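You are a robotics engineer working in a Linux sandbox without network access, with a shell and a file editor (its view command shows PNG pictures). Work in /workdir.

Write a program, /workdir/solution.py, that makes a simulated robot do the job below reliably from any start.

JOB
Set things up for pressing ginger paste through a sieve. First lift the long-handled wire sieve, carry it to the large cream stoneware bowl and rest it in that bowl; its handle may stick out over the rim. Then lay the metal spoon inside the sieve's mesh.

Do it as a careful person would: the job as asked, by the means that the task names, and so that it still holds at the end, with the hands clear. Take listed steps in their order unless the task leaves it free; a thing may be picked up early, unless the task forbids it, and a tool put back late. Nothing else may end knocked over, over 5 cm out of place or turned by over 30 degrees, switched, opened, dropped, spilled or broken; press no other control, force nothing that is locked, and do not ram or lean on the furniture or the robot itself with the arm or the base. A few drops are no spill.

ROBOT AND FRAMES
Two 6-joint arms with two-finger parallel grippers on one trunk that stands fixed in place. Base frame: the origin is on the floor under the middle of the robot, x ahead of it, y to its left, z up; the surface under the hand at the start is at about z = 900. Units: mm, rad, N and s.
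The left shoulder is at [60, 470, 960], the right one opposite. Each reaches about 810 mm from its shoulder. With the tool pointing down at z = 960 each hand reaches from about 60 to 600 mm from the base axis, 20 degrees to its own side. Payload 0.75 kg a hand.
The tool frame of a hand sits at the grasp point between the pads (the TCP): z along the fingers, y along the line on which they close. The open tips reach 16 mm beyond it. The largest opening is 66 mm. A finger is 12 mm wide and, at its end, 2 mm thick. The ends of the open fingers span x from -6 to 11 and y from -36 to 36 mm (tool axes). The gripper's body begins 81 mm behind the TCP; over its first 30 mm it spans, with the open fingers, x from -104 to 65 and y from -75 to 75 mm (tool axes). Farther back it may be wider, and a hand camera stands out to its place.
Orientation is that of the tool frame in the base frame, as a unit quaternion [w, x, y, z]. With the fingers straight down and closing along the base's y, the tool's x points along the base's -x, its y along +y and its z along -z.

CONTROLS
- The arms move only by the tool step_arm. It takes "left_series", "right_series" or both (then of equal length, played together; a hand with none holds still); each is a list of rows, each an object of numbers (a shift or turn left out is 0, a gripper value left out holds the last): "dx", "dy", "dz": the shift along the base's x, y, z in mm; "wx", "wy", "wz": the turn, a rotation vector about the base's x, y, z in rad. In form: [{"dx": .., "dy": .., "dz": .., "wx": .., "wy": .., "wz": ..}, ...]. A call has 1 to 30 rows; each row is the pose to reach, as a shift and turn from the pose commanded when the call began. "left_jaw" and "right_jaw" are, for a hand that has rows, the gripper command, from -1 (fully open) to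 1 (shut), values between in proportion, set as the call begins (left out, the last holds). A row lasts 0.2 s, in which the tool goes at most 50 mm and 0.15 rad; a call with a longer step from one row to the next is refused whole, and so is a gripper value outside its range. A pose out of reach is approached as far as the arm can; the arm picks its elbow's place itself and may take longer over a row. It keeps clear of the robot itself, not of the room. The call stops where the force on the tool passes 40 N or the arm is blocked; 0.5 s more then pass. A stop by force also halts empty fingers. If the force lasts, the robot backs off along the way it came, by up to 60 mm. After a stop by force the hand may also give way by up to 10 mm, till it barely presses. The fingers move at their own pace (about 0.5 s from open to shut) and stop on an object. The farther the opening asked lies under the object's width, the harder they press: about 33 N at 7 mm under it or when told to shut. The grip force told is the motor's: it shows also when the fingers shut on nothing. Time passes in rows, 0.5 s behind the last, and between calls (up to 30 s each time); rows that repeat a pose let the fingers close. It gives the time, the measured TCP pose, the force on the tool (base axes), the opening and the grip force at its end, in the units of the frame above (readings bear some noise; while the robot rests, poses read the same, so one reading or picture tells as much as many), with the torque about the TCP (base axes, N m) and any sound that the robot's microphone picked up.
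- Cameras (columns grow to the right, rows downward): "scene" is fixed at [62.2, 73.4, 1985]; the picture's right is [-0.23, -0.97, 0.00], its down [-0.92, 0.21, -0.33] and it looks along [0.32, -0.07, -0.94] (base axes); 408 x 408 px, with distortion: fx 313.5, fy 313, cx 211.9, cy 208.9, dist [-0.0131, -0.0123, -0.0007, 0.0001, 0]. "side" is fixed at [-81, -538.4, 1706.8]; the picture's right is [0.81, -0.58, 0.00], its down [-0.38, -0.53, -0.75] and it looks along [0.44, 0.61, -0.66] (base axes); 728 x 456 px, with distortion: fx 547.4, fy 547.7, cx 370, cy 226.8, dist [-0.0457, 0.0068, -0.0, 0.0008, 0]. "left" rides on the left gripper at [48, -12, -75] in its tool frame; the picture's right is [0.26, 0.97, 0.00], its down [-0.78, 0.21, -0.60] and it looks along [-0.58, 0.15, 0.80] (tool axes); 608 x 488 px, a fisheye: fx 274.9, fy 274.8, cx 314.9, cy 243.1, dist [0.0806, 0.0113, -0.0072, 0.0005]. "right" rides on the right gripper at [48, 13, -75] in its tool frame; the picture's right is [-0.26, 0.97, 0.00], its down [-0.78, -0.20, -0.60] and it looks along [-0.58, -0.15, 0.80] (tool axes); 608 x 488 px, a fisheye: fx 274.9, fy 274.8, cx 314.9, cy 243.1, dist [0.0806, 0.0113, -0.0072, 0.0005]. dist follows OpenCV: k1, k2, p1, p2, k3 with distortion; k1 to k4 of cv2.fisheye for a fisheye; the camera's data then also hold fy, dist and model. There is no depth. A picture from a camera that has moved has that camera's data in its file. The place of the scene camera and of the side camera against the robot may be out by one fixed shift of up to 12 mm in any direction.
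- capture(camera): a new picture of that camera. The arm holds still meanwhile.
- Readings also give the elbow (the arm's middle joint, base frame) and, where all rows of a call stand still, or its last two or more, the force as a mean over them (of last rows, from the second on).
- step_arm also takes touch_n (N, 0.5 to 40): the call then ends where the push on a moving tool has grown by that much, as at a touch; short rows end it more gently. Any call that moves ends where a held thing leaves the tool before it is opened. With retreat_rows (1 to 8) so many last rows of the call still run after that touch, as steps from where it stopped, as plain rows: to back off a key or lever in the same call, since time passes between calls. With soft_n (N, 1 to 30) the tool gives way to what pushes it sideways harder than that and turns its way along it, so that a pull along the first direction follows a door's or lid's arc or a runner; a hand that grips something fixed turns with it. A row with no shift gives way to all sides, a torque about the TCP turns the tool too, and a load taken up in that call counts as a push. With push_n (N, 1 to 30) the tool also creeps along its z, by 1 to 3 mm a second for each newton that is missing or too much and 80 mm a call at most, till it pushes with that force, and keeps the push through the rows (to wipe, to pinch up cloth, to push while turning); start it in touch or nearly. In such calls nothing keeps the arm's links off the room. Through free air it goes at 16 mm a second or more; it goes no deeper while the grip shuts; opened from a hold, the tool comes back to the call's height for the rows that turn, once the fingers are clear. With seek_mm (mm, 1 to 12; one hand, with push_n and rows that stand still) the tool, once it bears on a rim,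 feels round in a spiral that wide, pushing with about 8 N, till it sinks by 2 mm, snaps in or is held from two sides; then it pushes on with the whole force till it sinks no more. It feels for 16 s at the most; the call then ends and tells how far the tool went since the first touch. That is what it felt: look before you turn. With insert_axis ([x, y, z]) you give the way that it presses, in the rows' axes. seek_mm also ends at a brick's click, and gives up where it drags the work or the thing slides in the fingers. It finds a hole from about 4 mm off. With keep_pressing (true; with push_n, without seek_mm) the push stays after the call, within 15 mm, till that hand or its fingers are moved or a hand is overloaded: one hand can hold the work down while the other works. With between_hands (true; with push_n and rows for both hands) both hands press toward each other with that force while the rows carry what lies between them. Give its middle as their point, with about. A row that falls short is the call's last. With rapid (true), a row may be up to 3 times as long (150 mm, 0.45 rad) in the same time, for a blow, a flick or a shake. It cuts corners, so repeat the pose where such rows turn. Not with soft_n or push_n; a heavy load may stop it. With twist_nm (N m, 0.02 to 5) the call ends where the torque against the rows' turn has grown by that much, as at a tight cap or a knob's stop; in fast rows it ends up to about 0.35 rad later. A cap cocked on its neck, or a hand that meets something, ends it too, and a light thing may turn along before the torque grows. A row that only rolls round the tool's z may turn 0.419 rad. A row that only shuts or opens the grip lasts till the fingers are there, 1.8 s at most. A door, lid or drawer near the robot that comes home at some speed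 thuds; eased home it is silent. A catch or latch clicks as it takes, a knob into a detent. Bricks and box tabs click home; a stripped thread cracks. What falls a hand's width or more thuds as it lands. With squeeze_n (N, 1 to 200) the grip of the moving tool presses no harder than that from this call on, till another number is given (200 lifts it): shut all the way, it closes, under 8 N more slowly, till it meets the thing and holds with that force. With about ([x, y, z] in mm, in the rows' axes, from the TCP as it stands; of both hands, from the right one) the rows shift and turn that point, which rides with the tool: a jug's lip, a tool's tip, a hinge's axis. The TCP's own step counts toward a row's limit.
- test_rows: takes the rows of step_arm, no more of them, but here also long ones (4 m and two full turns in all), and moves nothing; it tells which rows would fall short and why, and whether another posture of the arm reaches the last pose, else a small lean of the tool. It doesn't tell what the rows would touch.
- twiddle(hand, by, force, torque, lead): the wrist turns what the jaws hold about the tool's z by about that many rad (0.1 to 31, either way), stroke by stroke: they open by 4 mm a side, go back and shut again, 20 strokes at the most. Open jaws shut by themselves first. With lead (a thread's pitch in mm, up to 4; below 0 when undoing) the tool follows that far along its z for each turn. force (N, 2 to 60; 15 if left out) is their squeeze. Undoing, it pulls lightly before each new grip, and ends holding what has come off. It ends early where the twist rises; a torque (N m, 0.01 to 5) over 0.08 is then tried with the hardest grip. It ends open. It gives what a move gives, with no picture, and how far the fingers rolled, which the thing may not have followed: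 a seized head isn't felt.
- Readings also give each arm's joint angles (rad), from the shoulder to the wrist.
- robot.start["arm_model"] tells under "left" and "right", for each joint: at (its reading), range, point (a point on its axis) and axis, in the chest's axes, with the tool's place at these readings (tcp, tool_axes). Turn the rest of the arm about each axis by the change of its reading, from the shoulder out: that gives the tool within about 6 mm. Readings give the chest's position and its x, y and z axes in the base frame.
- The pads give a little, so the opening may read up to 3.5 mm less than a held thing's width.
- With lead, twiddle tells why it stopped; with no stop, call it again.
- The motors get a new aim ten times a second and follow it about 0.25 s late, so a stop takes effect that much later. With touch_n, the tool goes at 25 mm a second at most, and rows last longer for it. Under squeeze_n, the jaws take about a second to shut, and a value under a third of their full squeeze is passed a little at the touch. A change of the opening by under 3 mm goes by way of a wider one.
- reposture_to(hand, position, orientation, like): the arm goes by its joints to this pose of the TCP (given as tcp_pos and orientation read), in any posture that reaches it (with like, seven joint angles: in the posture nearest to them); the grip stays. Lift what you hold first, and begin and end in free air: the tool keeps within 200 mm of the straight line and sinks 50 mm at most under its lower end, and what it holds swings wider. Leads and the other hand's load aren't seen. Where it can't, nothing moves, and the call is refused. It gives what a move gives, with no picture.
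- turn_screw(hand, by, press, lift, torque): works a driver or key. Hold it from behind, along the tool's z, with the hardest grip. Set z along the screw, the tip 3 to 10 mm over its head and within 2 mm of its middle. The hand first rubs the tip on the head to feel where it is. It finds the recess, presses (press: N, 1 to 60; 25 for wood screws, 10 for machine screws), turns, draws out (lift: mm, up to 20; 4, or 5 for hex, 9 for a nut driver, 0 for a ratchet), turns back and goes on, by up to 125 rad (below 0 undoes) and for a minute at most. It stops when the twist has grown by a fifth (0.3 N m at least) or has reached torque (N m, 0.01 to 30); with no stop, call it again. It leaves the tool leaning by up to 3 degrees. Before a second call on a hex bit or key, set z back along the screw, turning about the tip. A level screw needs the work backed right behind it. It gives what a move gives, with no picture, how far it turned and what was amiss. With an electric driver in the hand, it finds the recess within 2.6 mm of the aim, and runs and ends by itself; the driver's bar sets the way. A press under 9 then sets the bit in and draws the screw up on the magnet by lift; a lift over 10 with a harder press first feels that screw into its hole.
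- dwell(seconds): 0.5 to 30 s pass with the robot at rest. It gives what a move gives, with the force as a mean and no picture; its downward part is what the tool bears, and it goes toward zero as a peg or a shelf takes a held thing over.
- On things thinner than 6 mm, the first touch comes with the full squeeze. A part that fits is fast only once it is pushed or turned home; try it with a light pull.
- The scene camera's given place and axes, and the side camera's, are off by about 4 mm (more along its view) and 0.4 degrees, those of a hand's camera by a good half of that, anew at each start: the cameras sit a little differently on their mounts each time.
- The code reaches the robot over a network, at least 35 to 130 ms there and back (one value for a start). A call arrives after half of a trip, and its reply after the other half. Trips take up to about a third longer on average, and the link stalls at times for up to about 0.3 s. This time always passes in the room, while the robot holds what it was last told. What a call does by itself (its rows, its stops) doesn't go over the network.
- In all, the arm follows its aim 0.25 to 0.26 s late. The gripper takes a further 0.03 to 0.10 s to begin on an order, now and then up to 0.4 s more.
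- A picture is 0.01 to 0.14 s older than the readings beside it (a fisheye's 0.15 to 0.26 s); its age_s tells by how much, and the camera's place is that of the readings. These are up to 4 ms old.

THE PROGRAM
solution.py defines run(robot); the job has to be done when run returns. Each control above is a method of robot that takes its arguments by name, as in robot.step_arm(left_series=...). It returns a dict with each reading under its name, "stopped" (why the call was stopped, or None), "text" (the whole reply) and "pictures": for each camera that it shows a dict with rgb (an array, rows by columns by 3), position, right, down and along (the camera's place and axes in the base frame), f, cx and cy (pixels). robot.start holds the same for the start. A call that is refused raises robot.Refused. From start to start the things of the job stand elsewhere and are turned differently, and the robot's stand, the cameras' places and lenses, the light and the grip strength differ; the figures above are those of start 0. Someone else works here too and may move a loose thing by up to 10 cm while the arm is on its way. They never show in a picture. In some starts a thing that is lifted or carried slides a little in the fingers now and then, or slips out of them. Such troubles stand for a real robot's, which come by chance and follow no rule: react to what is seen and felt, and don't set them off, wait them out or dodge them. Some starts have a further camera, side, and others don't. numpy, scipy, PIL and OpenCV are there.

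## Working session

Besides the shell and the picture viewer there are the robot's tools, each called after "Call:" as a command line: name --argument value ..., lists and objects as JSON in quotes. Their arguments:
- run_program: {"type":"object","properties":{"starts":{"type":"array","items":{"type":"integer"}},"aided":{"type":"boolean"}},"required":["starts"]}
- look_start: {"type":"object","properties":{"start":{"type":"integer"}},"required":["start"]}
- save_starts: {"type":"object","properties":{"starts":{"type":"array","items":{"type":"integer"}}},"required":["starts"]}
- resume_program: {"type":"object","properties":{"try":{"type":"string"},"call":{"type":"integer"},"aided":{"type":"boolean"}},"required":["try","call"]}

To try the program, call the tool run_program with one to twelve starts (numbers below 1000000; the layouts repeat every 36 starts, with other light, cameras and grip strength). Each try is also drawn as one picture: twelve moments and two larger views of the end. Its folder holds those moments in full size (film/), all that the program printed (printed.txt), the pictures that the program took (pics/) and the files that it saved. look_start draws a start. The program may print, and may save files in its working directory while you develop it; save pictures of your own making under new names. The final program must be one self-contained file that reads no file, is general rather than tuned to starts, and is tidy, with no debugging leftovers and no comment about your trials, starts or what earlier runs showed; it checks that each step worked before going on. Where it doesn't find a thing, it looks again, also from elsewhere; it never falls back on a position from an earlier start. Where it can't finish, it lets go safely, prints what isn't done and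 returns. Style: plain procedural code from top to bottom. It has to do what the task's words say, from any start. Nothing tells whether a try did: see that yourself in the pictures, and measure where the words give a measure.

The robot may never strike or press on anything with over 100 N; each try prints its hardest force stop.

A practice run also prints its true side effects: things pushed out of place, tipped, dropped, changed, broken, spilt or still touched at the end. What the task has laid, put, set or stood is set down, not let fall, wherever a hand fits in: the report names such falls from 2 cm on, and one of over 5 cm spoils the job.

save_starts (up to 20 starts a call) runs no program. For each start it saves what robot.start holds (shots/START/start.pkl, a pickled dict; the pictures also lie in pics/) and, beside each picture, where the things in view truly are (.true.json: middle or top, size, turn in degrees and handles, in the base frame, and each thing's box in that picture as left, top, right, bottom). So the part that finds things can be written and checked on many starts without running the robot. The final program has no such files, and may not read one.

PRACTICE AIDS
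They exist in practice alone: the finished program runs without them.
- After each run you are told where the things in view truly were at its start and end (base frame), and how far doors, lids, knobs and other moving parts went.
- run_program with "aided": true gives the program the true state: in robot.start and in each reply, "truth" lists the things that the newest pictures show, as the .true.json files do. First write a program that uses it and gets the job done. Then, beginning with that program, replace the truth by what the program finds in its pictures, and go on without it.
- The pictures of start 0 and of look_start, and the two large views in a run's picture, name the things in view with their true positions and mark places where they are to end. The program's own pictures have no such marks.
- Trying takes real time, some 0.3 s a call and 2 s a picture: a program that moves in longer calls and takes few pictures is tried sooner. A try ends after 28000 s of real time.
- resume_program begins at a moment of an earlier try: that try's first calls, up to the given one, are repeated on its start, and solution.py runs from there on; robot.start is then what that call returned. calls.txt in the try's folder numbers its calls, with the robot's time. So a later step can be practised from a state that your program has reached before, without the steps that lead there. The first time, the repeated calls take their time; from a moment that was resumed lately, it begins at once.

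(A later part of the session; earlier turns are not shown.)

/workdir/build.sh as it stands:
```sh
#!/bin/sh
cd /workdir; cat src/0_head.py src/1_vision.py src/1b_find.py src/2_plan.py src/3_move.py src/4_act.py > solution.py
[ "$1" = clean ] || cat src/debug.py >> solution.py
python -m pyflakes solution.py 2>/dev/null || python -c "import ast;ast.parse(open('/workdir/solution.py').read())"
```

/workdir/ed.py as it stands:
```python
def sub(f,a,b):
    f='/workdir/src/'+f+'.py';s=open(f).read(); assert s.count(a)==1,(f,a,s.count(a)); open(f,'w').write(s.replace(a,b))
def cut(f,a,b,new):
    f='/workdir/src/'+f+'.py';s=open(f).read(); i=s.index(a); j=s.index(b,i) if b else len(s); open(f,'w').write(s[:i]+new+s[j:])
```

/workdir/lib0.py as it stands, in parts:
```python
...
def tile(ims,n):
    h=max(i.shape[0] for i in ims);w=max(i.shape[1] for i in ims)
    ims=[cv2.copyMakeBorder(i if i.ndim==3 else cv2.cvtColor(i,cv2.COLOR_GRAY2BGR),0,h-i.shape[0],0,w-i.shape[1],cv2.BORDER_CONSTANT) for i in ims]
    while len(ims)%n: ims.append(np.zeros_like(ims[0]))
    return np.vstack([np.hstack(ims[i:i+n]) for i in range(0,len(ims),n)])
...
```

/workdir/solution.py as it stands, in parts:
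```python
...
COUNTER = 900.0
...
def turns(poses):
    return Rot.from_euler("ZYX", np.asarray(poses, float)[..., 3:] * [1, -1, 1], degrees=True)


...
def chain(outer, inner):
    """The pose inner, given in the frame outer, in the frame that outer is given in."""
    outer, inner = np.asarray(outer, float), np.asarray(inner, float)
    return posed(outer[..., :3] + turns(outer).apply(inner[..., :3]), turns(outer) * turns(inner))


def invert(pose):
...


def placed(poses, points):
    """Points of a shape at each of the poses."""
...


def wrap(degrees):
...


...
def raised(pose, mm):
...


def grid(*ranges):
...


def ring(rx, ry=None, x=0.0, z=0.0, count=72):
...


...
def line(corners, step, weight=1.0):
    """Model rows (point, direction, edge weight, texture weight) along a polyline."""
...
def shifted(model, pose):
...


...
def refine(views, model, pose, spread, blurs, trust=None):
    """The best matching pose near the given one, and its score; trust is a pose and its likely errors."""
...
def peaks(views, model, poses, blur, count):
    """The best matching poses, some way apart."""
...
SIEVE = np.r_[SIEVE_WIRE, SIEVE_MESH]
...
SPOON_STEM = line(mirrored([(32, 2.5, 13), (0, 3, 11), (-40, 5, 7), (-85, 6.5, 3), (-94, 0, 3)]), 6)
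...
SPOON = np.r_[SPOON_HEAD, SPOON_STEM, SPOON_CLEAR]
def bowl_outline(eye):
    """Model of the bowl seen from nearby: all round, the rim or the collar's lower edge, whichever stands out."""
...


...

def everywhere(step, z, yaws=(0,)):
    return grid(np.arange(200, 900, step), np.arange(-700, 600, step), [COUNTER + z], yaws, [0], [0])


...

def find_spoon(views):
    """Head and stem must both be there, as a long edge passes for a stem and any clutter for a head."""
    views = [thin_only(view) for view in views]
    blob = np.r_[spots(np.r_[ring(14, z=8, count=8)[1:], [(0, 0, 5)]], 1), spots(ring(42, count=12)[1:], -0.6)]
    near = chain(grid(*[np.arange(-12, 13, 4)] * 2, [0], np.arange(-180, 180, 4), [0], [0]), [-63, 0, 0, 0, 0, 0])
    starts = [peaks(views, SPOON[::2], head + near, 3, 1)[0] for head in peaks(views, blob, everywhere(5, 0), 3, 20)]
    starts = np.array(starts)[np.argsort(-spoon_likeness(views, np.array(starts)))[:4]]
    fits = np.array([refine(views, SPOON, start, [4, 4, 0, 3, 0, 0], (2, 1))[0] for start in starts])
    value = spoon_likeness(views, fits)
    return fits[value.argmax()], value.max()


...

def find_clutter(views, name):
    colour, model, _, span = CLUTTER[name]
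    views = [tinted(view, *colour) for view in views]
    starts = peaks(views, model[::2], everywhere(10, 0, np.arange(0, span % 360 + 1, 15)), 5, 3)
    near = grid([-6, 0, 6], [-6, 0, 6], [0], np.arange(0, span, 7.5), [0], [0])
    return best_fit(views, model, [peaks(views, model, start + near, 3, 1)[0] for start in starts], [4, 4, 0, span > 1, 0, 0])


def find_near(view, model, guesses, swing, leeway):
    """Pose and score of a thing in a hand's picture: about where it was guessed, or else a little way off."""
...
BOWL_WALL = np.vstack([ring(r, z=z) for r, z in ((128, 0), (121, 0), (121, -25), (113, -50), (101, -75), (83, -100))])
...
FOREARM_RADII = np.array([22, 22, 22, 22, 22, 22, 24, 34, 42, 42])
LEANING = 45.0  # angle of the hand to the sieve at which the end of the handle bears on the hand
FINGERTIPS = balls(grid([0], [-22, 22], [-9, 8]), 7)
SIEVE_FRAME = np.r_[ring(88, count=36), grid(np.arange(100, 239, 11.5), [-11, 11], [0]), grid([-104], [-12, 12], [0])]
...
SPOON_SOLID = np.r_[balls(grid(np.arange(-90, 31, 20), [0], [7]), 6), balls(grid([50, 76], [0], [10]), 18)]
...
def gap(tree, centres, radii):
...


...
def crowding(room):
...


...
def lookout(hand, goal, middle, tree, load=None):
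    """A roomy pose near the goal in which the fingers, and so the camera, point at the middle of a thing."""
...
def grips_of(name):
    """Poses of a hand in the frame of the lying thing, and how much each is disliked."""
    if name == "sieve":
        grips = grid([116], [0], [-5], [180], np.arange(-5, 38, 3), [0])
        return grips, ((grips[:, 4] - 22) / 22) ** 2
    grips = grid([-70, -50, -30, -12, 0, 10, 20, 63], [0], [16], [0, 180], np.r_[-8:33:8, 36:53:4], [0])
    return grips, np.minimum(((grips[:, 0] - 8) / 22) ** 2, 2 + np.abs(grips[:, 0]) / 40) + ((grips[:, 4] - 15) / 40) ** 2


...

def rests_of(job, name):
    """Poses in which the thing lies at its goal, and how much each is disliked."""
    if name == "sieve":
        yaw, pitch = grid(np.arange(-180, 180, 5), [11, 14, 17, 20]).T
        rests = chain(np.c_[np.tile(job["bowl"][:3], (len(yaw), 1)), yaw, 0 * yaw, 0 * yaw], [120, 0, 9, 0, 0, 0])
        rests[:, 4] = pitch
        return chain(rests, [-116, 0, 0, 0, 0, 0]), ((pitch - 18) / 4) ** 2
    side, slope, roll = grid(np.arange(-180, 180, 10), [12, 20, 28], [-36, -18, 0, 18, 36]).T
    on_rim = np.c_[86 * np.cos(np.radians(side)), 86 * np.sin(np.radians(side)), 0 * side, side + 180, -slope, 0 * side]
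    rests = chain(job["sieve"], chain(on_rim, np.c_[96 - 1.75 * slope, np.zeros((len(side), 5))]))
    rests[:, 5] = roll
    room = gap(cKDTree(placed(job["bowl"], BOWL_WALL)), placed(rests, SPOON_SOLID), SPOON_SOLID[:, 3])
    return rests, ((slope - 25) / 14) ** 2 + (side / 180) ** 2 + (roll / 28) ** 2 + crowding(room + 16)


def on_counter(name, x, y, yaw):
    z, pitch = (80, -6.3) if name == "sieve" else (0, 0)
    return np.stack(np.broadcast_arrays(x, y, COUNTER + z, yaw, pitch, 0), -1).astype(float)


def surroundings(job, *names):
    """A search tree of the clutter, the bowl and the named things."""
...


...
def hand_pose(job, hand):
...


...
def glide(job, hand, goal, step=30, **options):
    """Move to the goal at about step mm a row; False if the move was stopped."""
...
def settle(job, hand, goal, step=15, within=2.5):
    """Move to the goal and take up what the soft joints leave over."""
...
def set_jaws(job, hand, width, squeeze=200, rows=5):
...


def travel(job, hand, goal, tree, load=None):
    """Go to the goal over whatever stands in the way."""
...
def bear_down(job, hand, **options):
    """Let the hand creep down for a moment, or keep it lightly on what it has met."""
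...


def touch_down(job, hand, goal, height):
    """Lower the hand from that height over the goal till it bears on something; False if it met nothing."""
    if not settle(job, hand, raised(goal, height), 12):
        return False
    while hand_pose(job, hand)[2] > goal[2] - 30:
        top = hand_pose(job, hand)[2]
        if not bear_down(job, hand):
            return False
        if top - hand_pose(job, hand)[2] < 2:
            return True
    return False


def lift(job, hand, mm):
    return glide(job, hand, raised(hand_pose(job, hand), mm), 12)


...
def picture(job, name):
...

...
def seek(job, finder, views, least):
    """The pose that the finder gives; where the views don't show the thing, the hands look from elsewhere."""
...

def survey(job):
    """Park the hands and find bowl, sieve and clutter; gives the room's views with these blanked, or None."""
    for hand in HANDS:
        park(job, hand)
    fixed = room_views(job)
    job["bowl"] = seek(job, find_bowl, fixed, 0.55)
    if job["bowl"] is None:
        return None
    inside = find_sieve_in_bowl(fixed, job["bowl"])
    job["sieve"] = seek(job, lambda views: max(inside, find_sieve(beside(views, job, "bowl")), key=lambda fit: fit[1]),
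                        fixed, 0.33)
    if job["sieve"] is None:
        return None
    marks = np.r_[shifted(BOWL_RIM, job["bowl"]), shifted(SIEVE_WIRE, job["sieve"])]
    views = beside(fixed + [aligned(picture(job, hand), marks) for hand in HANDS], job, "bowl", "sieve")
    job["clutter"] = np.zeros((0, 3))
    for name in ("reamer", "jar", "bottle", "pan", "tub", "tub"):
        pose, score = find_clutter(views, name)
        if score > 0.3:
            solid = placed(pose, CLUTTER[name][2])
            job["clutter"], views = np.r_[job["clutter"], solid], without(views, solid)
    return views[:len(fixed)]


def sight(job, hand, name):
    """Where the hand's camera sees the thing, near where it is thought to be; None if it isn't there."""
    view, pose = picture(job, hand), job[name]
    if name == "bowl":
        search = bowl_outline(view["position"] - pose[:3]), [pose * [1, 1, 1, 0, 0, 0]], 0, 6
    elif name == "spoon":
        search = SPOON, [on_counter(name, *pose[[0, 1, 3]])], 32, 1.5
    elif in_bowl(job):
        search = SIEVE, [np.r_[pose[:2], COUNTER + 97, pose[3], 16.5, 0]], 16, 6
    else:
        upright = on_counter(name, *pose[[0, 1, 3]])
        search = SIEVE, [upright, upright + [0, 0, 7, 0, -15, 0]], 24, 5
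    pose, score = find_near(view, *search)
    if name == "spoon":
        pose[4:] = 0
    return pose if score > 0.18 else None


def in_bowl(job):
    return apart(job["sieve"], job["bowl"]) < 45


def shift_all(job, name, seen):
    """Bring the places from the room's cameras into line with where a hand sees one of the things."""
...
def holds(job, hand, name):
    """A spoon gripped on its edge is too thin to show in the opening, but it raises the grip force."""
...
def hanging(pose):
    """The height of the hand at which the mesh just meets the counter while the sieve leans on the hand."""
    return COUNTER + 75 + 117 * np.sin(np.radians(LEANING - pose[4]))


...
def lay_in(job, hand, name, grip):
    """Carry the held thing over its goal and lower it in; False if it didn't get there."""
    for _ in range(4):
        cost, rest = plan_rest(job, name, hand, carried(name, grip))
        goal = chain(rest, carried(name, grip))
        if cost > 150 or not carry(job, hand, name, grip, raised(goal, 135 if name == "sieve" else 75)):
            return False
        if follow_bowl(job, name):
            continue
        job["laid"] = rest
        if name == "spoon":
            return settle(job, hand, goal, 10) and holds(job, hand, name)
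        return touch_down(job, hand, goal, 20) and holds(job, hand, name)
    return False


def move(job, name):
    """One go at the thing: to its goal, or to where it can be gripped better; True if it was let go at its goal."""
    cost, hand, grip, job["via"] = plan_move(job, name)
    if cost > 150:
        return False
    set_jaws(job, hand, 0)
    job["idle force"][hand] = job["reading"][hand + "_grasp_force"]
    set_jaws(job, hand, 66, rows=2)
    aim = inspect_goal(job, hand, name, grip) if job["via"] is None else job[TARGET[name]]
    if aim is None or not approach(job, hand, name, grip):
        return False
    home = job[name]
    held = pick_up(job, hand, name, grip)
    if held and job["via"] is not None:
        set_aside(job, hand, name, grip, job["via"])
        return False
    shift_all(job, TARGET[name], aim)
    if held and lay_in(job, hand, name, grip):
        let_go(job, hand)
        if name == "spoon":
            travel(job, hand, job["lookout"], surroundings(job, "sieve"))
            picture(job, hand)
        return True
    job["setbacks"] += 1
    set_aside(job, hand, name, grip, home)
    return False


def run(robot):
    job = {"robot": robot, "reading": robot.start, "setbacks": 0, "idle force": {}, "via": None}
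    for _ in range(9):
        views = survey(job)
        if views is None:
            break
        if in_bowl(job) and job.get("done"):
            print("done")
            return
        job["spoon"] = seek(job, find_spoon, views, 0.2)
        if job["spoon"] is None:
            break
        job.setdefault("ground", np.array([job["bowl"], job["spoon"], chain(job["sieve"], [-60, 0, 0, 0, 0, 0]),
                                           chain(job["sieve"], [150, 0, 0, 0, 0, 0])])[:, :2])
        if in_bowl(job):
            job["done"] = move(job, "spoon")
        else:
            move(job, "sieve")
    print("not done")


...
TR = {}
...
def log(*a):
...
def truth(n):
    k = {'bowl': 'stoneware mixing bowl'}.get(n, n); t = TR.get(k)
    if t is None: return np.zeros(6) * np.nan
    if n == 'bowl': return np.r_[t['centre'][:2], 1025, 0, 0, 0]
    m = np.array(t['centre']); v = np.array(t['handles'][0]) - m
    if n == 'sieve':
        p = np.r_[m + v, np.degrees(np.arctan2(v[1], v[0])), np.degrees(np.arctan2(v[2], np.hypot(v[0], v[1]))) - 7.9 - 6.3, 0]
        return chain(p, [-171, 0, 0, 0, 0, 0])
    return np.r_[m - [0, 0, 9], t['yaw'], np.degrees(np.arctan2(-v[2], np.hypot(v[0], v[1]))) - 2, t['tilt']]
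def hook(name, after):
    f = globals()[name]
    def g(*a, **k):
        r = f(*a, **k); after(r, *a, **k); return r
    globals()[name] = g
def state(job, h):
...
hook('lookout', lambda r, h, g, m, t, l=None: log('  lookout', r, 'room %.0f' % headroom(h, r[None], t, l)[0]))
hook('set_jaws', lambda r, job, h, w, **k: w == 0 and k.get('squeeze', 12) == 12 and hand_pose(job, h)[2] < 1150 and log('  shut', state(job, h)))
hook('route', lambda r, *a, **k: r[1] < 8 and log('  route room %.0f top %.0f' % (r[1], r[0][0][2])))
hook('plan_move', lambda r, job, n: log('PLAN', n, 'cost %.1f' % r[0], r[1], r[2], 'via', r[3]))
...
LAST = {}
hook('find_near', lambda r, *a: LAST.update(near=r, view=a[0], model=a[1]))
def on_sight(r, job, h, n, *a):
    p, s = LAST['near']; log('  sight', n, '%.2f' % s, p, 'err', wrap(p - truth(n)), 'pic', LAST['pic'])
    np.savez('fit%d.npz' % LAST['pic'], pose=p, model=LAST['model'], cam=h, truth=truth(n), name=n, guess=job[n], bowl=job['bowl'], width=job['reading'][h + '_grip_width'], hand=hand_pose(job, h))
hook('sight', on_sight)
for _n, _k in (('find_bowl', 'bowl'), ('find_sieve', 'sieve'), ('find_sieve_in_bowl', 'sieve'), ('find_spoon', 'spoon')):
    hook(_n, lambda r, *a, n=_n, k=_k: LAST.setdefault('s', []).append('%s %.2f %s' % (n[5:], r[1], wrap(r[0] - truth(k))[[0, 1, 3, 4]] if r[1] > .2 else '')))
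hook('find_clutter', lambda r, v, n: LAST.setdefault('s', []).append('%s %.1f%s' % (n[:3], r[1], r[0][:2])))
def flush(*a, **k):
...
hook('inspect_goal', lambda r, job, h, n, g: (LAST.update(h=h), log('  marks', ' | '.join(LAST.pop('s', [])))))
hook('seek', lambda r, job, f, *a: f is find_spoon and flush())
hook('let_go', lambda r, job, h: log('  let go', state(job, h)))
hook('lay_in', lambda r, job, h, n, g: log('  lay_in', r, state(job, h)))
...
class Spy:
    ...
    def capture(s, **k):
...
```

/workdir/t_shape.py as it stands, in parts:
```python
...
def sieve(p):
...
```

View /workdir/v/a.png

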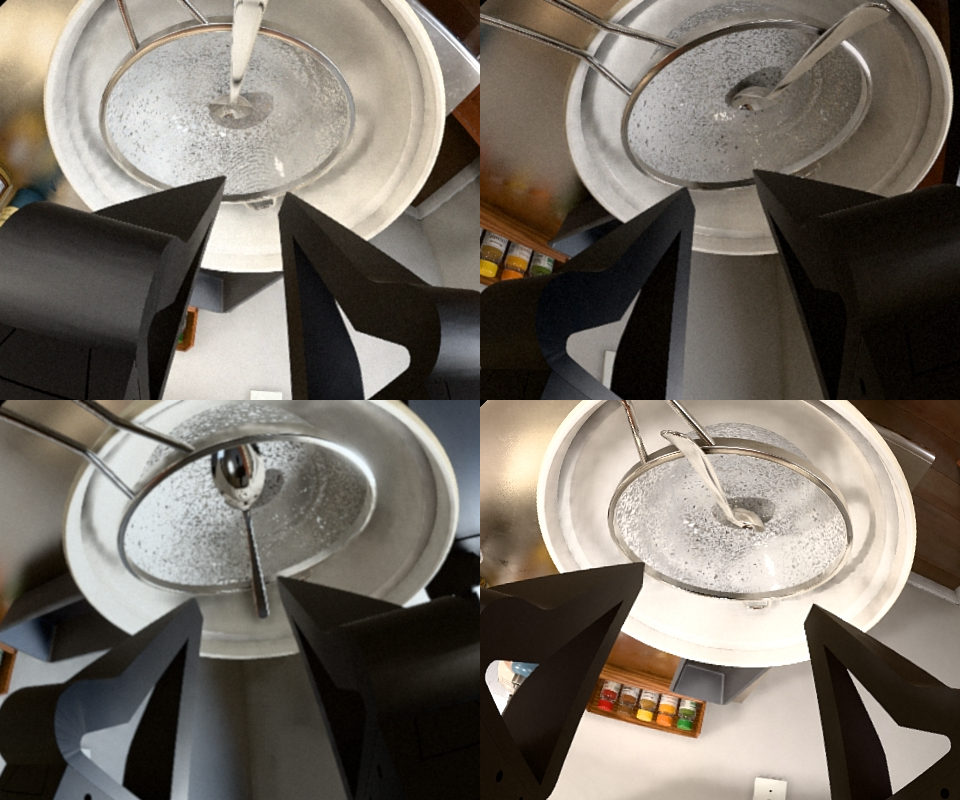

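```bash
cd /workdir && python - <<'E'
from ed import *
# vision: limit searches to the counter, spoon in mesh
sub('1b_find','''def everywhere(step, z, yaws=(0,)):
    return grid(np.arange(200, 900, step),''','''def everywhere(step, z, yaws=(0,), nearest=200):
    return grid(np.arange(nearest, 900, step),''')
sub('1b_find','def find_spoon(views):','def find_spoon(views, nearest):')
sub('1b_find','peaks(views, blob, everywhere(5, 0), 3, 20)]','heads]')
sub('1b_find','''    starts = [peaks(views, SPOON[::2], head''','''    heads = peaks(views, blob, everywhere(5, 0, nearest=nearest), 3, 20)
    starts = [peaks(views, SPOON[::2], head''')
sub('1b_find','def find_clutter(views, name):','''def spoon_across(sieve, side, slope, skew):
    """Poses of the spoon with its head in the mesh and its stem on the rim, at that side of the sieve."""
    zero = 0 * side
    on_rim = np.c_[86 * np.cos(np.radians(side)), 86 * np.sin(np.radians(side)), zero, side + 180 + skew, -slope, zero]
    return chain(sieve, chain(on_rim, np.c_[96 - 1.75 * slope, zero, zero, zero, zero, zero]))


def find_spoon_in_sieve(view, sieve):
    model = np.r_[SPOON_STEM, line(ring(31, 19, 63, 12), 14, 0.5)]
    poses = spoon_across(sieve, *grid(np.arange(-180, 180, 2), np.arange(6, 43, 6), np.arange(-30, 31, 5)).T)
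    return max((refine([view], model, start, [2, 2, 2, 2, 2, 0], (2, 1), (start, [12, 12, 12, 12, 12, 1]))
                for start in peaks([view], model, poses, 2, 3)), key=lambda fit: fit[1])


def find_clutter(views, name, nearest):''')
sub('1b_find','everywhere(10, 0, np.arange(0, span % 360 + 1, 15)), 5, 3)','everywhere(10, 0, np.arange(0, span % 360 + 1, 15), nearest), 5, 3)')
cut('2_plan','def rests_of','def on_counter','''def rests_of(job, name):
    """Poses in which the thing lies at its goal, and how much each is disliked."""
    if name == "sieve":
        yaw, pitch = grid(np.arange(-180, 180, 5), [13, 16, 19, 22, 25]).T
        rests = chain(np.c_[np.tile(job["bowl"][:3], (len(yaw), 1)), yaw, 0 * yaw, 0 * yaw], [13, 0, -27, 0, 0, 0])
        rests[:, 4] = pitch
        return rests, ((pitch - 26) / 6) ** 2  # with the handle high, the mesh lands before the fingers meet the rim
    side, slope, roll = grid(np.arange(-180, 180, 10), [12, 20, 28], [-36, -18, 0, 18, 36]).T
    rests = spoon_across(job["sieve"], side, slope, 0)
    rests[:, 5] = roll
    room = gap(cKDTree(placed(job["bowl"], BOWL_WALL)), placed(rests, SPOON_SOLID), SPOON_SOLID[:, 3])
    return rests, ((slope - 25) / 14) ** 2 + (side / 180) ** 2 + (roll / 28) ** 2 + crowding(room + 16)


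''')
sub('2_plan','grid([116], [0], [-5], [180]','grid([116], [0], [2], [180]')
sub('2_plan','LEANING = 45.0','LEANING = 46.0')
cut('3_move','def touch_down','def lift','''def touch_down(job, hand, goal, height, beyond=30):
    """Lower the hand from that height over the goal till it bears on something or is that far beyond the goal."""
    if not settle(job, hand, raised(goal, height), 12):
        return False
    while hand_pose(job, hand)[2] > goal[2] - beyond:
        top = hand_pose(job, hand)[2]
        if not bear_down(job, hand):
            return False
        if top - hand_pose(job, hand)[2] < 2:
            break
    return True


''')
sub('3_move','return glide(job, hand, raised(hand_pose(job, hand), mm), 12)','return settle(job, hand, raised(hand_pose(job, hand), mm), 12, within=12)')
sub('4_act','pose, score = find_clutter(views, name)','pose, score = find_clutter(views, name, front_edge(job) + 70)')
sub('4_act','def survey(job):','''def front_edge(job):
    """About where the counter begins, going by the things that stand on it."""
    return job["ground"][:, 0].min() - 90


def survey(job):''')
sub('4_act','''    marks = np.r_[shifted(BOWL''','''    if job["ground"] is None:
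        job["ground"] = np.array([job["bowl"], *chain(job["sieve"], grid([-60, 150], *[[0]] * 5))])[:, :2]
    marks = np.r_[shifted(BOWL''')
cut('4_act','def sight','def in_bowl','''def sight(job, hand, name):
    """Where the hand's camera sees the thing, near where it is thought to be; None if it isn't there."""
    view, pose = picture(job, hand), job[name]
    if name == "bowl":
        search = bowl_outline(view["position"] - pose[:3]), [pose * [1, 1, 1, 0, 0, 0]], 0, 6
    elif name == "spoon":
        search = SPOON, [on_counter(name, *pose[[0, 1, 3]])], 32, 1.5
    elif in_bowl(job):
        search = SIEVE, [pose], 16, 6
    else:
        search = SIEVE, [on_counter(name, *pose[[0, 1, 3]]) + tip for tip in (0, TIPPED)], 24, 5
    seen, score = find_near(view, *search)
    job["view"], job["fit"] = view, seen
    if score < 0.18:
        return None
    if name != "sieve" or in_bowl(job):
        return np.r_[seen[:2], pose[2], seen[3], pose[4:]]
    lying = on_counter(name, 0, 0, seen[3]) + TIPPED * (seen[4] + pose[4] < -30) + [0, 0, 0, 0, 0, np.clip(seen[5], -5, 5)]
    lying[:2] = (chain(seen, [116, 0, 0, 0, 0, 0]) - chain(lying, [116, 0, 0, 0, 0, 0]))[:2]
    return lying


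''')
sub('2_plan','FINGERTIPS =','TIPPED = np.array([0, 0, 7, 0, -14.7, 0])  # from the sieve standing on its mesh to its handle lying on the counter\nFINGERTIPS =')
sub('4_act','return COUNTER + 75 + 117','return COUNTER + 82 + 117')
sub('4_act','''        if name == "spoon":
            return settle(job, hand, goal, 10) and holds(job, hand, name)
        return touch_down(job, hand, goal, 20) and holds(job, hand, name)
''','''        if name == "spoon":
            return touch_down(job, hand, goal, 40, -6)
        return settle(job, hand, raised(goal, 20), 12) and set_jaws(job, hand, 0, squeeze=9) and touch_down(job, hand, goal, 20)
''')
sub('4_act','''        job["laid"] = rest
''','')
sub('4_act','''            travel(job, hand, job["lookout"], surroundings(job, "sieve"))
            picture(job, hand)
''','''            travel(job, hand, job["lookout"], surroundings(job, "sieve"))
            sight(job, hand, "sieve")
            find_spoon_in_sieve(job["view"], job["fit"])
''')
cut('4_act','        job["spoon"] = seek','        if in_bowl(job):\n            job["done"]','''        job["spoon"] = seek(job, lambda views: find_spoon(views, front_edge(job)), views, 0.2)
        if job["spoon"] is None:
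            break
        job["ground"] = np.r_[job["ground"], job["spoon"][None, :2]][:4]
''')
sub('4_act','"via": None}','"via": None, "ground": None}')
sub('debug',"hook('find_clutter', lambda r, v, n:","hook('find_spoon_in_sieve', lambda r, *a: log('  in mesh %.2f' % r[1], r[0], 'true', truth('spoon')))\nhook('find_clutter', lambda r, v, n, *a:")
sub('debug',"hook('seek', lambda r, job, f, *a: f is find_spoon and flush())","hook('seek', lambda r, job, f, v, least: least < 0.3 and flush())")
cut('debug',"    if n == 'sieve':\n","    return np.r_[m - [0, 0, 9]",'''    if n == 'sieve':
        from scipy.optimize import least_squares
        def res(a):
            R = turns(np.r_[0, 0, 0, a]); tilt = np.degrees(np.arccos(R.apply([0, 0, 1])[2]))
            return np.r_[R.apply([108, 0, 15]) - v, tilt - t['tilt'], wrap(a[0] - t['yaw']), 0.02 * a[2]]
        a = min((least_squares(res, [t['yaw'], 1, r0]) for r0 in (-10, 10)), key=lambda s: s.cost).x
        return chain(chain(np.r_[m + v, a], [0, 0, 0, 0, -6.3, 0]), [-172, 0, 0, 0, 0, 0])
''')
sub('debug',"def on_sight(r, job, h, n, *a):\n    p, s = LAST['near'];","def on_sight(r, job, h, n, *a):\n    p, s = LAST['near']\n    if n == 'sieve' and in_bowl(job) and not LAST.get('empty'): LAST['empty'] = find_spoon_in_sieve(job['view'], job['fit'])\n    if n == 'sieve' and r is not None and not in_bowl(job): log('  seen pitch %.0f' % p[4]); p = r\n   ")
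sub('debug',"hook('let_go',","def peek(job, h, what):\n    job['robot'].capture(camera=h); log('  ' + what, 'in hand', wrap(chain(invert(truth('sieve')), hand_pose(job, h))), 'sieve', truth('sieve')[2:], state(job, h))\nhook('set_jaws', lambda r, job, h, w, **k: w == 0 and job['reading'][h + '_grip_width'] > 12 and peek(job, h, 'sq%d' % k.get('squeeze', 200)))\nhook('let_go',")
sub('debug',"hook('set_jaws', lambda r, job, h, w, **k: w == 0 and k.get('squeeze', 12) == 12 and hand_pose(job, h)[2] < 1150 and log('  shut', state(job, h)))\n","")
E
./build.sh && cat > lg.sh <<'E'
#!/bin/sh
# compact logs of a run batch
for d in runs/$1*; do echo "== $d"; grep -v "^SURVEY bowl\|^lookout.*room [1-9][0-9]\|^pick_up True\|^let go\|^lay_in True\|^marks\|^short \[-\?[0-9] -\?[0-9] -\?[0-9] " $d/log.txt | sed 's/ F\[[^]]*\]//; s/^sight \([a-z]*\) \([0-9.]*\) \[[^]]*\]/  see \1 \2/; s/bowl \([0-9.]*\) \[[^]]*\]/\1/g' | cut -c1-150 | grep "${2:-.}"; done
E
python - <<'E'
import sys;sys.path.insert(0,'/workdir')
exec(open('/workdir/solution.py').read())
TR['sieve']={'name': 'sieve', 'centre': [339.0, -202.0, 946.0], 'size': [347.0, 170.0, 93.0], 'yaw': -87.0, 'tilt': 0, 'foot_top_z': [900.0, 993.0], 'handles': [[344.0, -310.0, 961.0]]}
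print(truth('sieve'))
E
```

```text
[ 336. -139.  980.  -87.   -6.    0.]
```

Call:
run_program --starts '[6,7,19,20]' --aided true

```text
start 6: the program ran to its end; ended at 402 s after 215 calls; force stops 2, the hardest at 40 N; side effects: none; picture: runs/025_start6/film.png
truly, at the start (base frame, mm): sieve middle [400.0, -280.0, 946.0], turned -90.0 degrees; stoneware mixing bowl middle [450.0, 20.0, 962.0], turned -90.0 degrees; spoon middle [647.0, -118.0, 909.0], turned 85.0 degrees; yellow citrus reamer middle [574.0, -387.0, 1030.0], turned -90.0 degrees; batter tub lid middle [473.0, -585.0, 1105.0], turned -90.0 degrees; juicer cup middle [566.0, -386.0, 961.0], turned -90.0 degrees
truly, at the end (base frame, mm): sieve middle [400.0, -50.0, 989.0], turned -129.0 degrees; stoneware mixing bowl middle [451.0, 17.0, 962.0], turned -94.0 degrees; spoon middle [422.0, -29.0, 985.0], turned 58.0 degrees; batter tub lid middle [473.0, -585.0, 1105.0], turned -90.0 degrees; batter tub middle [473.0, -585.0, 1003.0], turned -90.0 degrees; yellow citrus reamer middle [574.0, -387.0, 1030.0], turned -90.0 degrees; juicer cup middle [566.0, -386.0, 961.0], turned -90.0 degrees
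truly, parts that move: hand soap pump slides from 0 (shut) to 12 (open) mm: -0 at the start, -0 to -0 on the way, -0 at the end; front lid clip turns from 0 (shut) to 110 (open) degrees: 0 at the start, 0 to 0 on the way, 0 at the end; left lid clip turns from 0 (shut) to 110 (open) degrees: 0 at the start, 0 to 0 on the way, 0 at the end
done

start 7: the program ran to its end; ended at 188 s after 106 calls; force stops 0; side effects: none; picture: runs/025_start7/film.png
truly, at the start (base frame, mm): sieve middle [350.0, -230.0, 946.0], turned -90.0 degrees; stoneware mixing bowl middle [360.0, 114.0, 962.0], turned -86.0 degrees; spoon middle [585.0, -90.0, 909.0], turned -75.0 degrees; yellow citrus reamer middle [524.0, -337.0, 1030.0], turned -90.0 degrees; juicer cup middle [516.0, -337.0, 961.0], turned -90.0 degrees; batter tub lid middle [423.0, -535.0, 1105.0], turned -90.0 degrees; hand soap pump middle [675.0, -186.0, 1091.0], slid to -0.0 (shut 0.0, open 12.0); gold jar lid middle [644.0, -253.0, 1022.0], turned -70.0 degrees; batter tub middle [423.0, -535.0, 1003.0], turned -90.0 degrees; ginger paste jar middle [644.0, -253.0, 962.0], turned -70.0 degrees
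truly, at the end (base frame, mm): sieve middle [331.0, 24.0, 991.0], turned -108.0 degrees; stoneware mixing bowl middle [360.0, 110.0, 962.0], turned -89.0 degrees; spoon middle [372.0, 126.0, 963.0], turned -138.0 degrees; batter tub lid middle [423.0, -535.0, 1105.0], turned -90.0 degrees; batter tub middle [423.0, -535.0, 1003.0], turned -90.0 degrees; yellow citrus reamer middle [524.0, -337.0, 1030.0], turned -90.0 degrees; spare tub lid middle [577.0, -709.0, 1107.0], turned -90.0 degrees; juicer cup middle [516.0, -337.0, 961.0], turned -90.0 degrees
truly, parts that move: hand soap pump slides from 0 (shut) to 12 (open) mm: -0 at the start, -0 to -0 on the way, -0 at the end; front lid clip turns from 0 (shut) to 110 (open) degrees: 0 at the start, 0 to 0 on the way, 0 at the end; left lid clip turns from 0 (shut) to 110 (open) degrees: 0 at the start, 0 to 0 on the way, 0 at the end
done

start 19: the program ran to its end; ended at 321 s after 167 calls; force stops 1, the hardest at 40 N; side effects: none; picture: runs/025_start19/film.png
truly, at the start (base frame, mm): sieve middle [350.0, -130.0, 946.0], turned -90.0 degrees; stoneware mixing bowl middle [362.0, 195.0, 962.0], turned 90.0 degrees; spoon middle [567.0, 47.0, 909.0], turned -90.0 degrees; batter tub lid middle [423.0, -435.0, 1105.0], turned -90.0 degrees; batter tub middle [423.0, -435.0, 1003.0], turned -90.0 degrees; spare tub lid middle [577.0, -609.0, 1107.0], turned -90.0 degrees; spare tub middle [577.0, -612.0, 1004.0], turned -90.0 degrees; yellow citrus reamer middle [524.0, -237.0, 1030.0], turned -90.0 degrees; juicer cup middle [516.0, -236.0, 961.0], turned -90.0 degrees; steel milk jug middle [619.0, -286.0, 947.0], turned -150.0 degrees
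truly, at the end (base frame, mm): sieve middle [324.0, 115.0, 990.0], turned -119.0 degrees; stoneware mixing bowl middle [361.0, 193.0, 962.0], turned 89.0 degrees; spoon middle [337.0, 141.0, 985.0], turned 46.0 degrees; batter tub lid middle [423.0, -435.0, 1105.0], turned -90.0 degrees; batter tub middle [423.0, -435.0, 1003.0], turned -90.0 degrees; spare tub lid middle [577.0, -609.0, 1107.0], turned -90.0 degrees; spare tub middle [577.0, -612.0, 1004.0], turned -90.0 degrees; yellow citrus reamer middle [524.0, -237.0, 1030.0], turned -90.0 degrees
truly, parts that move: hand soap pump slides from 0 (shut) to 12 (open) mm: -0 at the start, -0 to -0 on the way, -0 at the end; front lid clip turns from 0 (shut) to 110 (open) degrees: 0 at the start, 0 to 0 on the way, 0 at the end; left lid clip turns from 0 (shut) to 110 (open) degrees: 0 at the start, 0 to 0 on the way, 0 at the end
done

start 20: the program ran to its end; ended at 476 s after 201 calls; force stops 0; side effects: none; picture: runs/025_start20/film.png
truly, at the start (base frame, mm): sieve middle [350.0, -230.0, 946.0], turned -90.0 degrees; stoneware mixing bowl middle [400.0, 70.0, 962.0], turned -90.0 degrees; spoon middle [579.0, -65.0, 909.0], turned -93.0 degrees; yellow citrus reamer middle [524.0, -337.0, 1030.0], turned -90.0 degrees; juicer cup middle [516.0, -336.0, 961.0], turned -90.0 degrees; batter tub lid middle [423.0, -535.0, 1105.0], turned -90.0 degrees; hand soap pump middle [675.0, -186.0, 1091.0], slid to -0.0 (shut 0.0, open 12.0); gold jar lid middle [644.0, -253.0, 1022.0], turned -70.0 degrees; batter tub middle [423.0, -535.0, 1003.0], turned -90.0 degrees; ginger paste jar middle [644.0, -253.0, 962.0], turned -70.0 degrees
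truly, at the end (base frame, mm): sieve middle [347.0, -12.0, 991.0], turned -122.0 degrees; stoneware mixing bowl middle [395.0, 64.0, 962.0], turned -93.0 degrees; spoon middle [663.0, -59.0, 909.0], turned -86.0 degrees; hand soap bottle middle [683.0, -183.0, 986.0], turned -77.0 degrees; ginger paste jar middle [644.0, -253.0, 962.0], turned -70.0 degrees; hand soap pump middle [676.0, -178.0, 1091.0], slid to -0.0 (shut 0.0, open 12.0); gold jar lid middle [644.0, -253.0, 1022.0], turned -70.0 degrees; left lid clip middle [791.0, -169.0, 1100.0], turned to 0.0 degrees (shut 0.0, open 110.0); brown sugar bag middle [794.0, -259.0, 992.0], turned -83.0 degrees; tall food box middle [802.0, -258.0, 1007.0], turned -83.0 degrees; front lid clip middle [738.0, -266.0, 1100.0], turned to 0.0 degrees (shut 0.0, open 110.0); loaf tin middle [660.0, 150.0, 935.0], turned -6.0 degrees; spice jar middle [908.0, -83.0, 958.0], turned -50.0 degrees; lid middle [908.0, -83.0, 1002.0], turned -50.0 degrees; spice jar middle [908.0, -31.0, 958.0], turned -70.0 degrees; lid middle [908.0, -31.0, 1002.0], turned -70.0 degrees
truly, parts that move: hand soap pump slides from 0 (shut) to 12 (open) mm: -0 at the start, -0 to -0 on the way, -0 at the end; front lid clip turns from 0 (shut) to 110 (open) degrees: 0 at the start, 0 to 0 on the way, 0 at the end; left lid clip turns from 0 (shut) to 110 (open) degrees: 0 at the start, 0 to 0 on the way, 0 at the end; back lid clip turns from 0 (shut) to 110 (open) degrees: 0 at the start, 0 to 0 on the way, 0 at the end; right lid clip turns from 0 (shut) to 110 (open) degrees: 0 at the start, 0 to 0 on the way, 0 at the end
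not done
```

```bash
cd /workdir && ./lg.sh 025_start6; ./lg.sh 025_start20
```

```text
== runs/025_start6
SURVEY spoon 0.54 [5 -5 -5 -0]
PLAN sieve cost 0.2 right [116 0 2 180 22 0] via None
rest cost 0.1 [449 -2 998 -130 25 0] hand [382 -82 1049 50 21 -0]
  see bowl 0.56 err [-8 -9 -4 0 -4 0] pic 16
seen pitch -12
  see sieve 0.39 err [-2 11 0 -2 0 -1] pic 21
seen pitch -12
  see sieve 0.24 err [2 6 0 -2 0 -3] pic 24
SURVEY spoon 0.52 [10 -4 -1 -0]
PLAN sieve cost 0.4 right [116 0 2 180 16 0] via None
rest cost 0.1 [448 -2 998 -130 25 0] hand [381 -82 1049 50 21 -0]
  see bowl 0.56 err [-6 -10 -3 0 -5 1] pic 38
seen pitch -12
  see sieve 0.40 err [-4 7 0 -3 0 -5] pic 42
seen pitch -13
  see sieve 0.37 err [5 10 0 -3 0 -4] pic 46
seen pitch -14
  see sieve 0.34 err [6 12 0 -3 0 -3] pic 48
sq12 in hand [103 2 -2 176 15 5] sieve [980 -91 -7 2] t102 r [384 -371 967 86 22 3] w22.3 g10
sq200 in hand [104 1 -5 171 47 12] sieve [996 -91 26 4] t108 r [385 -370 1036 86 22 4] w22.0 g20
rest cost 0.1 [435 0 998 -130 25 0] hand [368 -80 1049 50 21 -0]
follow False 0.80 | 0.64 held [113 7 -14 171 42 13] pic 65
sq9 in hand [113 7 -14 171 42 12] sieve [1046 -129 21 9] t125 r [368 -81 1074 50 22 0] w22.3 g9
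touch True t132 r [370 -78 1043 50 22 0] w22.3 g8 dz -6
sq2 in hand [112 7 -14 169 42 13] sieve [1016 -128 20 10] t134 r [370 -78 1043 50 23 -0] w22.7 g3
SURVEY spoon 0.54 [10 -4 -1 -0]
PLAN spoon cost 32.8 right [0 0 16 -30 52 14] via None
rest cost 0.9 [427 -29 983 52 -36 0] hand [433 -22 996 52 16 0]
in mesh 0.44 [381 -72 1003 1 -77 -19] true [647 -118 900 85 0 0]
  see sieve 0.27 err [-9 -12 -0 -1 4 -7] pic 93
  see spoon 0.42 err [-11 -8 -1 -6 2 -0] pic 98
  see spoon 0.30 err [11 12 1 -4 5 -2] pic 102
SURVEY spoon 0.55 [6 -5 -5 -0]
PLAN spoon cost 4.1 right [0 0 16 -20 48 0] via None
rest cost 1.7 [437 -16 983 52 -28 0] hand [442 -10 998 52 20 0]
  see sieve 0.28 err [-10 -12 -1 0 4 -7] pic 116
  see spoon 0.48 err [-5 1 1 -3 4 1] pic 121
  see spoon 0.38 err [8 6 -0 -5 4 0] pic 124
  see spoon 0.44 err [8 9 -1 -4 4 1] pic 127
touch True t248 r [656 -107 922 61 49 0] w40.1 g1 dz 6
shut t254 r [657 -105 920 61 49 -1] w1.6 g21
short [2 0 -11 -0 -1 1] of [657 -105 955 61 49 -1]
rest cost 0.8 [413 -32 983 51 -36 0] hand [419 -25 996 51 13 0]
STOP t258 r [659 -105 974 64 51 -4] w1.6 g22 goal [651 -108 1111 78 61 -21] (right hand): the force on the tool passed its limit at 40
lay_in False t258 r [659 -105 974 64 51 -4] w1.6 g22
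STOP t259 r [661 -106 994 67 53 -8] w1.6 g21 goal [654 -108 1114 81 61 -24] (right hand): the force on the tool passed its limit at 40
short [-10 -3 -2 10 4 -14] of [655 -109 930 81 48 0]
touch True t279 r [646 -111 925 92 53 -14] w1.6 g22 dz 9
short [-35 -11 -1 24 0 -29] of [646 -112 1180 97 54 -21]
SURVEY spoon 0.53 [9 -6 -2 -0]
PLAN spoon cost 4.8 right [10 0 16 -10 44 -14] via None
rest cost 2.2 [441 -18 983 74 -26 -18] hand [440 -1 992 87 16 -17]
  see sieve 0.32 err [-8 -7 2 -0 2 -6] pic 169
  see spoon 0.45 err [-6 -4 1 -2 6 -6] pic 173
  see spoon 0.35 err [6 8 -0 -7 3 -2] pic 176
  see spoon 0.36 err [5 12 -1 -6 2 -0] pic 179
touch True t353 r [648 -99 925 80 45 -15] w40.0 g0 dz 9
shut t357 r [648 -98 921 80 45 -15] w1.3 g21
rest cost 2.1 [428 -16 983 73 -26 -18] hand [428 0 992 86 16 -17]
follow False 0.71 | 0.64 held [12 1 13 42 3 -90] pic 194
touch True t376 r [430 2 986 86 15 -17] w0.0 g21 dz -6
  see sieve 0.30 err [-9 -7 2 0 2 -6] pic 208
in mesh 0.42 [401 -50 990 95 -61 16] true [422 -29 976 58 -52 52]
END sieve [443 6 996 -129 17 3] spoon [422 -29 976 58 -52 52] bowl [451 17]
== runs/025_start20
SURVEY spoon 0.83 [5 -17 5 -0]
PLAN sieve cost 0.2 right [116 0 2 180 22 0] via None
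rest cost 0.1 [398 50 998 -125 25 0] hand [338 -35 1049 55 21 0]
  see bowl 0.57 err [-7 -0 3 0 -1 0] pic 17
seen pitch -11
  see sieve 0.41 err [-0 10 0 -0 0 -3] pic 20
seen pitch -11
  see sieve 0.46 err [2 17 0 -1 0 2] pic 24
sq12 in hand [98 2 -1 180 22 0] sieve [980 -91 -7 2] t54 r [349 -265 968 90 28 -2] w22.7 g9
sq200 in hand [98 1 -1 178 50 1] sieve [988 -91 21 2] t59 r [351 -266 1023 90 28 -2] w23.2 g32
rest cost 0.1 [387 59 998 -120 25 0] hand [335 -32 1049 60 21 0]
route room 3 top 1184
follow False 0.78 | 0.64 held [100 -1 -3 178 49 4] pic 39
sq9 in hand [99 0 -3 173 47 10] sieve [1026 -120 27 7] t74 r [333 -34 1068 60 21 -0] w24.3 g10
touch True t84 r [337 -32 1032 60 23 0] w24.3 g10 dz -16
sq2 in hand [101 1 -2 174 45 8] sieve [997 -120 22 5] t86 r [337 -32 1032 60 23 0] w24.5 g3
SURVEY spoon 0.84 [6 -18 3 -0]
PLAN spoon cost 4.0 right [-12 0 16 170 32 -14] via None
rest cost 1.7 [396 69 962 -113 -13 0] hand [399 76 980 67 45 -0]
in mesh 0.62 [350 -25 996 41 -65 -6] true [579 -65 900 -93 0 0]
  see sieve 0.39 err [-8 3 0 1 -1 0] pic 71
  see spoon 0.54 err [2 7 0 0 -0 1] pic 76
  see spoon 0.29 err [5 -6 -2 5 -2 -3] pic 80
short [-14 -10 9 10 13 -17] of [562 -69 1180 77 32 -14]
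SURVEY spoon 0.62 [8 -17 5 -0]
PLAN spoon cost 10.8 right [20 0 16 160 40 -28] via [408 -189 900 -155 0 0]
  see spoon 0.48 err [3 5 -0 4 -2 4] pic 94
  see spoon 0.32 err [10 -13 -1 -10 11 -2] pic 98
short [-28 -15 2 14 11 -19] of [658 -82 1180 78 40 -28]
SURVEY spoon 0.63 [8 -17 5 -0]
PLAN spoon cost 10.8 right [20 0 16 160 40 -28] via [470 -162 900 -156 0 0]
  see spoon 0.47 err [2 5 1 2 -1 7] pic 111
short [-0 1 -12 -1 -1 1] of [655 -83 960 76 40 -28]
  see spoon 0.45 err [8 -8 -1 -18 9 -7] pic 115
short [-29 -17 1 14 11 -19] of [655 -82 1180 75 39 -27]
SURVEY spoon 0.62 [8 -17 5 -0]
PLAN spoon cost 10.8 right [20 0 16 160 40 -28] via [534 -132 900 -138 0 0]
  see spoon 0.46 err [3 5 -1 5 -2 4] pic 128
  see spoon 0.36 err [13 -7 -1 -8 10 7] pic 131
short [-28 -16 2 15 10 -20] of [658 -82 1180 79 40 -28]
SURVEY spoon 0.61 [6 -12 5 -0]
PLAN spoon cost 11.0 right [20 0 16 160 40 -28] via [428 -169 900 -152 0 0]
  see spoon 0.45 err [2 4 0 4 -2 4] pic 145
  see spoon 0.44 err [7 -9 -1 -13 7 -5] pic 147
short [-11 -6 3 15 11 -20] of [644 -95 1180 78 40 -28]
SURVEY spoon 0.61 [8 -17 5 -0]
PLAN spoon cost 10.8 right [20 0 16 160 40 -28] via [441 -164 900 -156 0 0]
  see spoon 0.47 err [2 4 0 2 -1 7] pic 159
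  see spoon 0.34 err [12 -13 -2 -8 9 1] pic 162
  see spoon 0.38 err [12 -17 -1 -25 9 -2] pic 166
SURVEY spoon 0.63 [8 -17 5 -0]
PLAN spoon cost 10.8 right [20 0 16 160 40 -28] via [435 -174 900 -156 0 0]
  see spoon 0.44 err [2 5 1 4 -2 3] pic 178
  see spoon 0.42 err [7 -8 -1 -17 10 -8] pic 182
short [-27 -16 1 14 10 -19] of [656 -83 1180 78 40 -27]
SURVEY spoon 0.60 [7 -18 6 -0]
PLAN spoon cost 10.8 right [20 0 16 160 40 -28] via [398 -166 900 -125 0 0]
  see spoon 0.46 err [3 1 1 4 -3 5] pic 195
  see spoon 0.29 err [13 -6 -2 -2 6 4] pic 198
  see spoon 0.42 err [12 -14 -2 -24 12 -7] pic 201
END sieve [386 48 997 -122 17 -2] spoon [663 -59 900 -86 0 0] bowl [395 64]
```

```bash
cd /workdir && grep "^SURVEY bowl" runs/025_start6/log.txt | sed -n 3,4p | cut -c100-260; cat fits.py | head -20; python fits.py 025_start20 "[94,98,115,166]" 2 1.0
```

```text
 1.6[586 -398] | jar 0.9[704 -312] | bot 0.8[742 -244] | pan 1.4[721 96] | tub 0.9[478 -594] | tub 0.5[374 -377]
1.9[586 -397] | jar 0.8[704 -310] | bot 0.8[741 -243] | pan 1.4[720 99] | tub 0.9[476 -596] | tub 0.5[861 -321]
from dl import *
run=glob.glob(f'runs/{sys.argv[1]}*')[0];ims=[]
caps=[int(l.split()[0]) for l in open(run+'/calls.txt') if 'capture' in l]
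files=[f for f in sorted(glob.glob(run+'/pics/*.png')) if '/000_' not in f]
def pic(n): return loadpic(files[caps.index(n)])
if __name__=='__main__':
  for n in eval(sys.argv[2]):
    c=pic(n);items=[]
    if os.path.exists(f'{run}/fit{n}.npz'):
        z=np.load(f'{run}/fit{n}.npz');items=[(z['model'],z['pose'])]
    ims.append(label(draw(c,items,float(sys.argv[4]) if len(sys.argv)>4 else 1),str(n)))
  save('a',tile(ims,int(sys.argv[3])))
```

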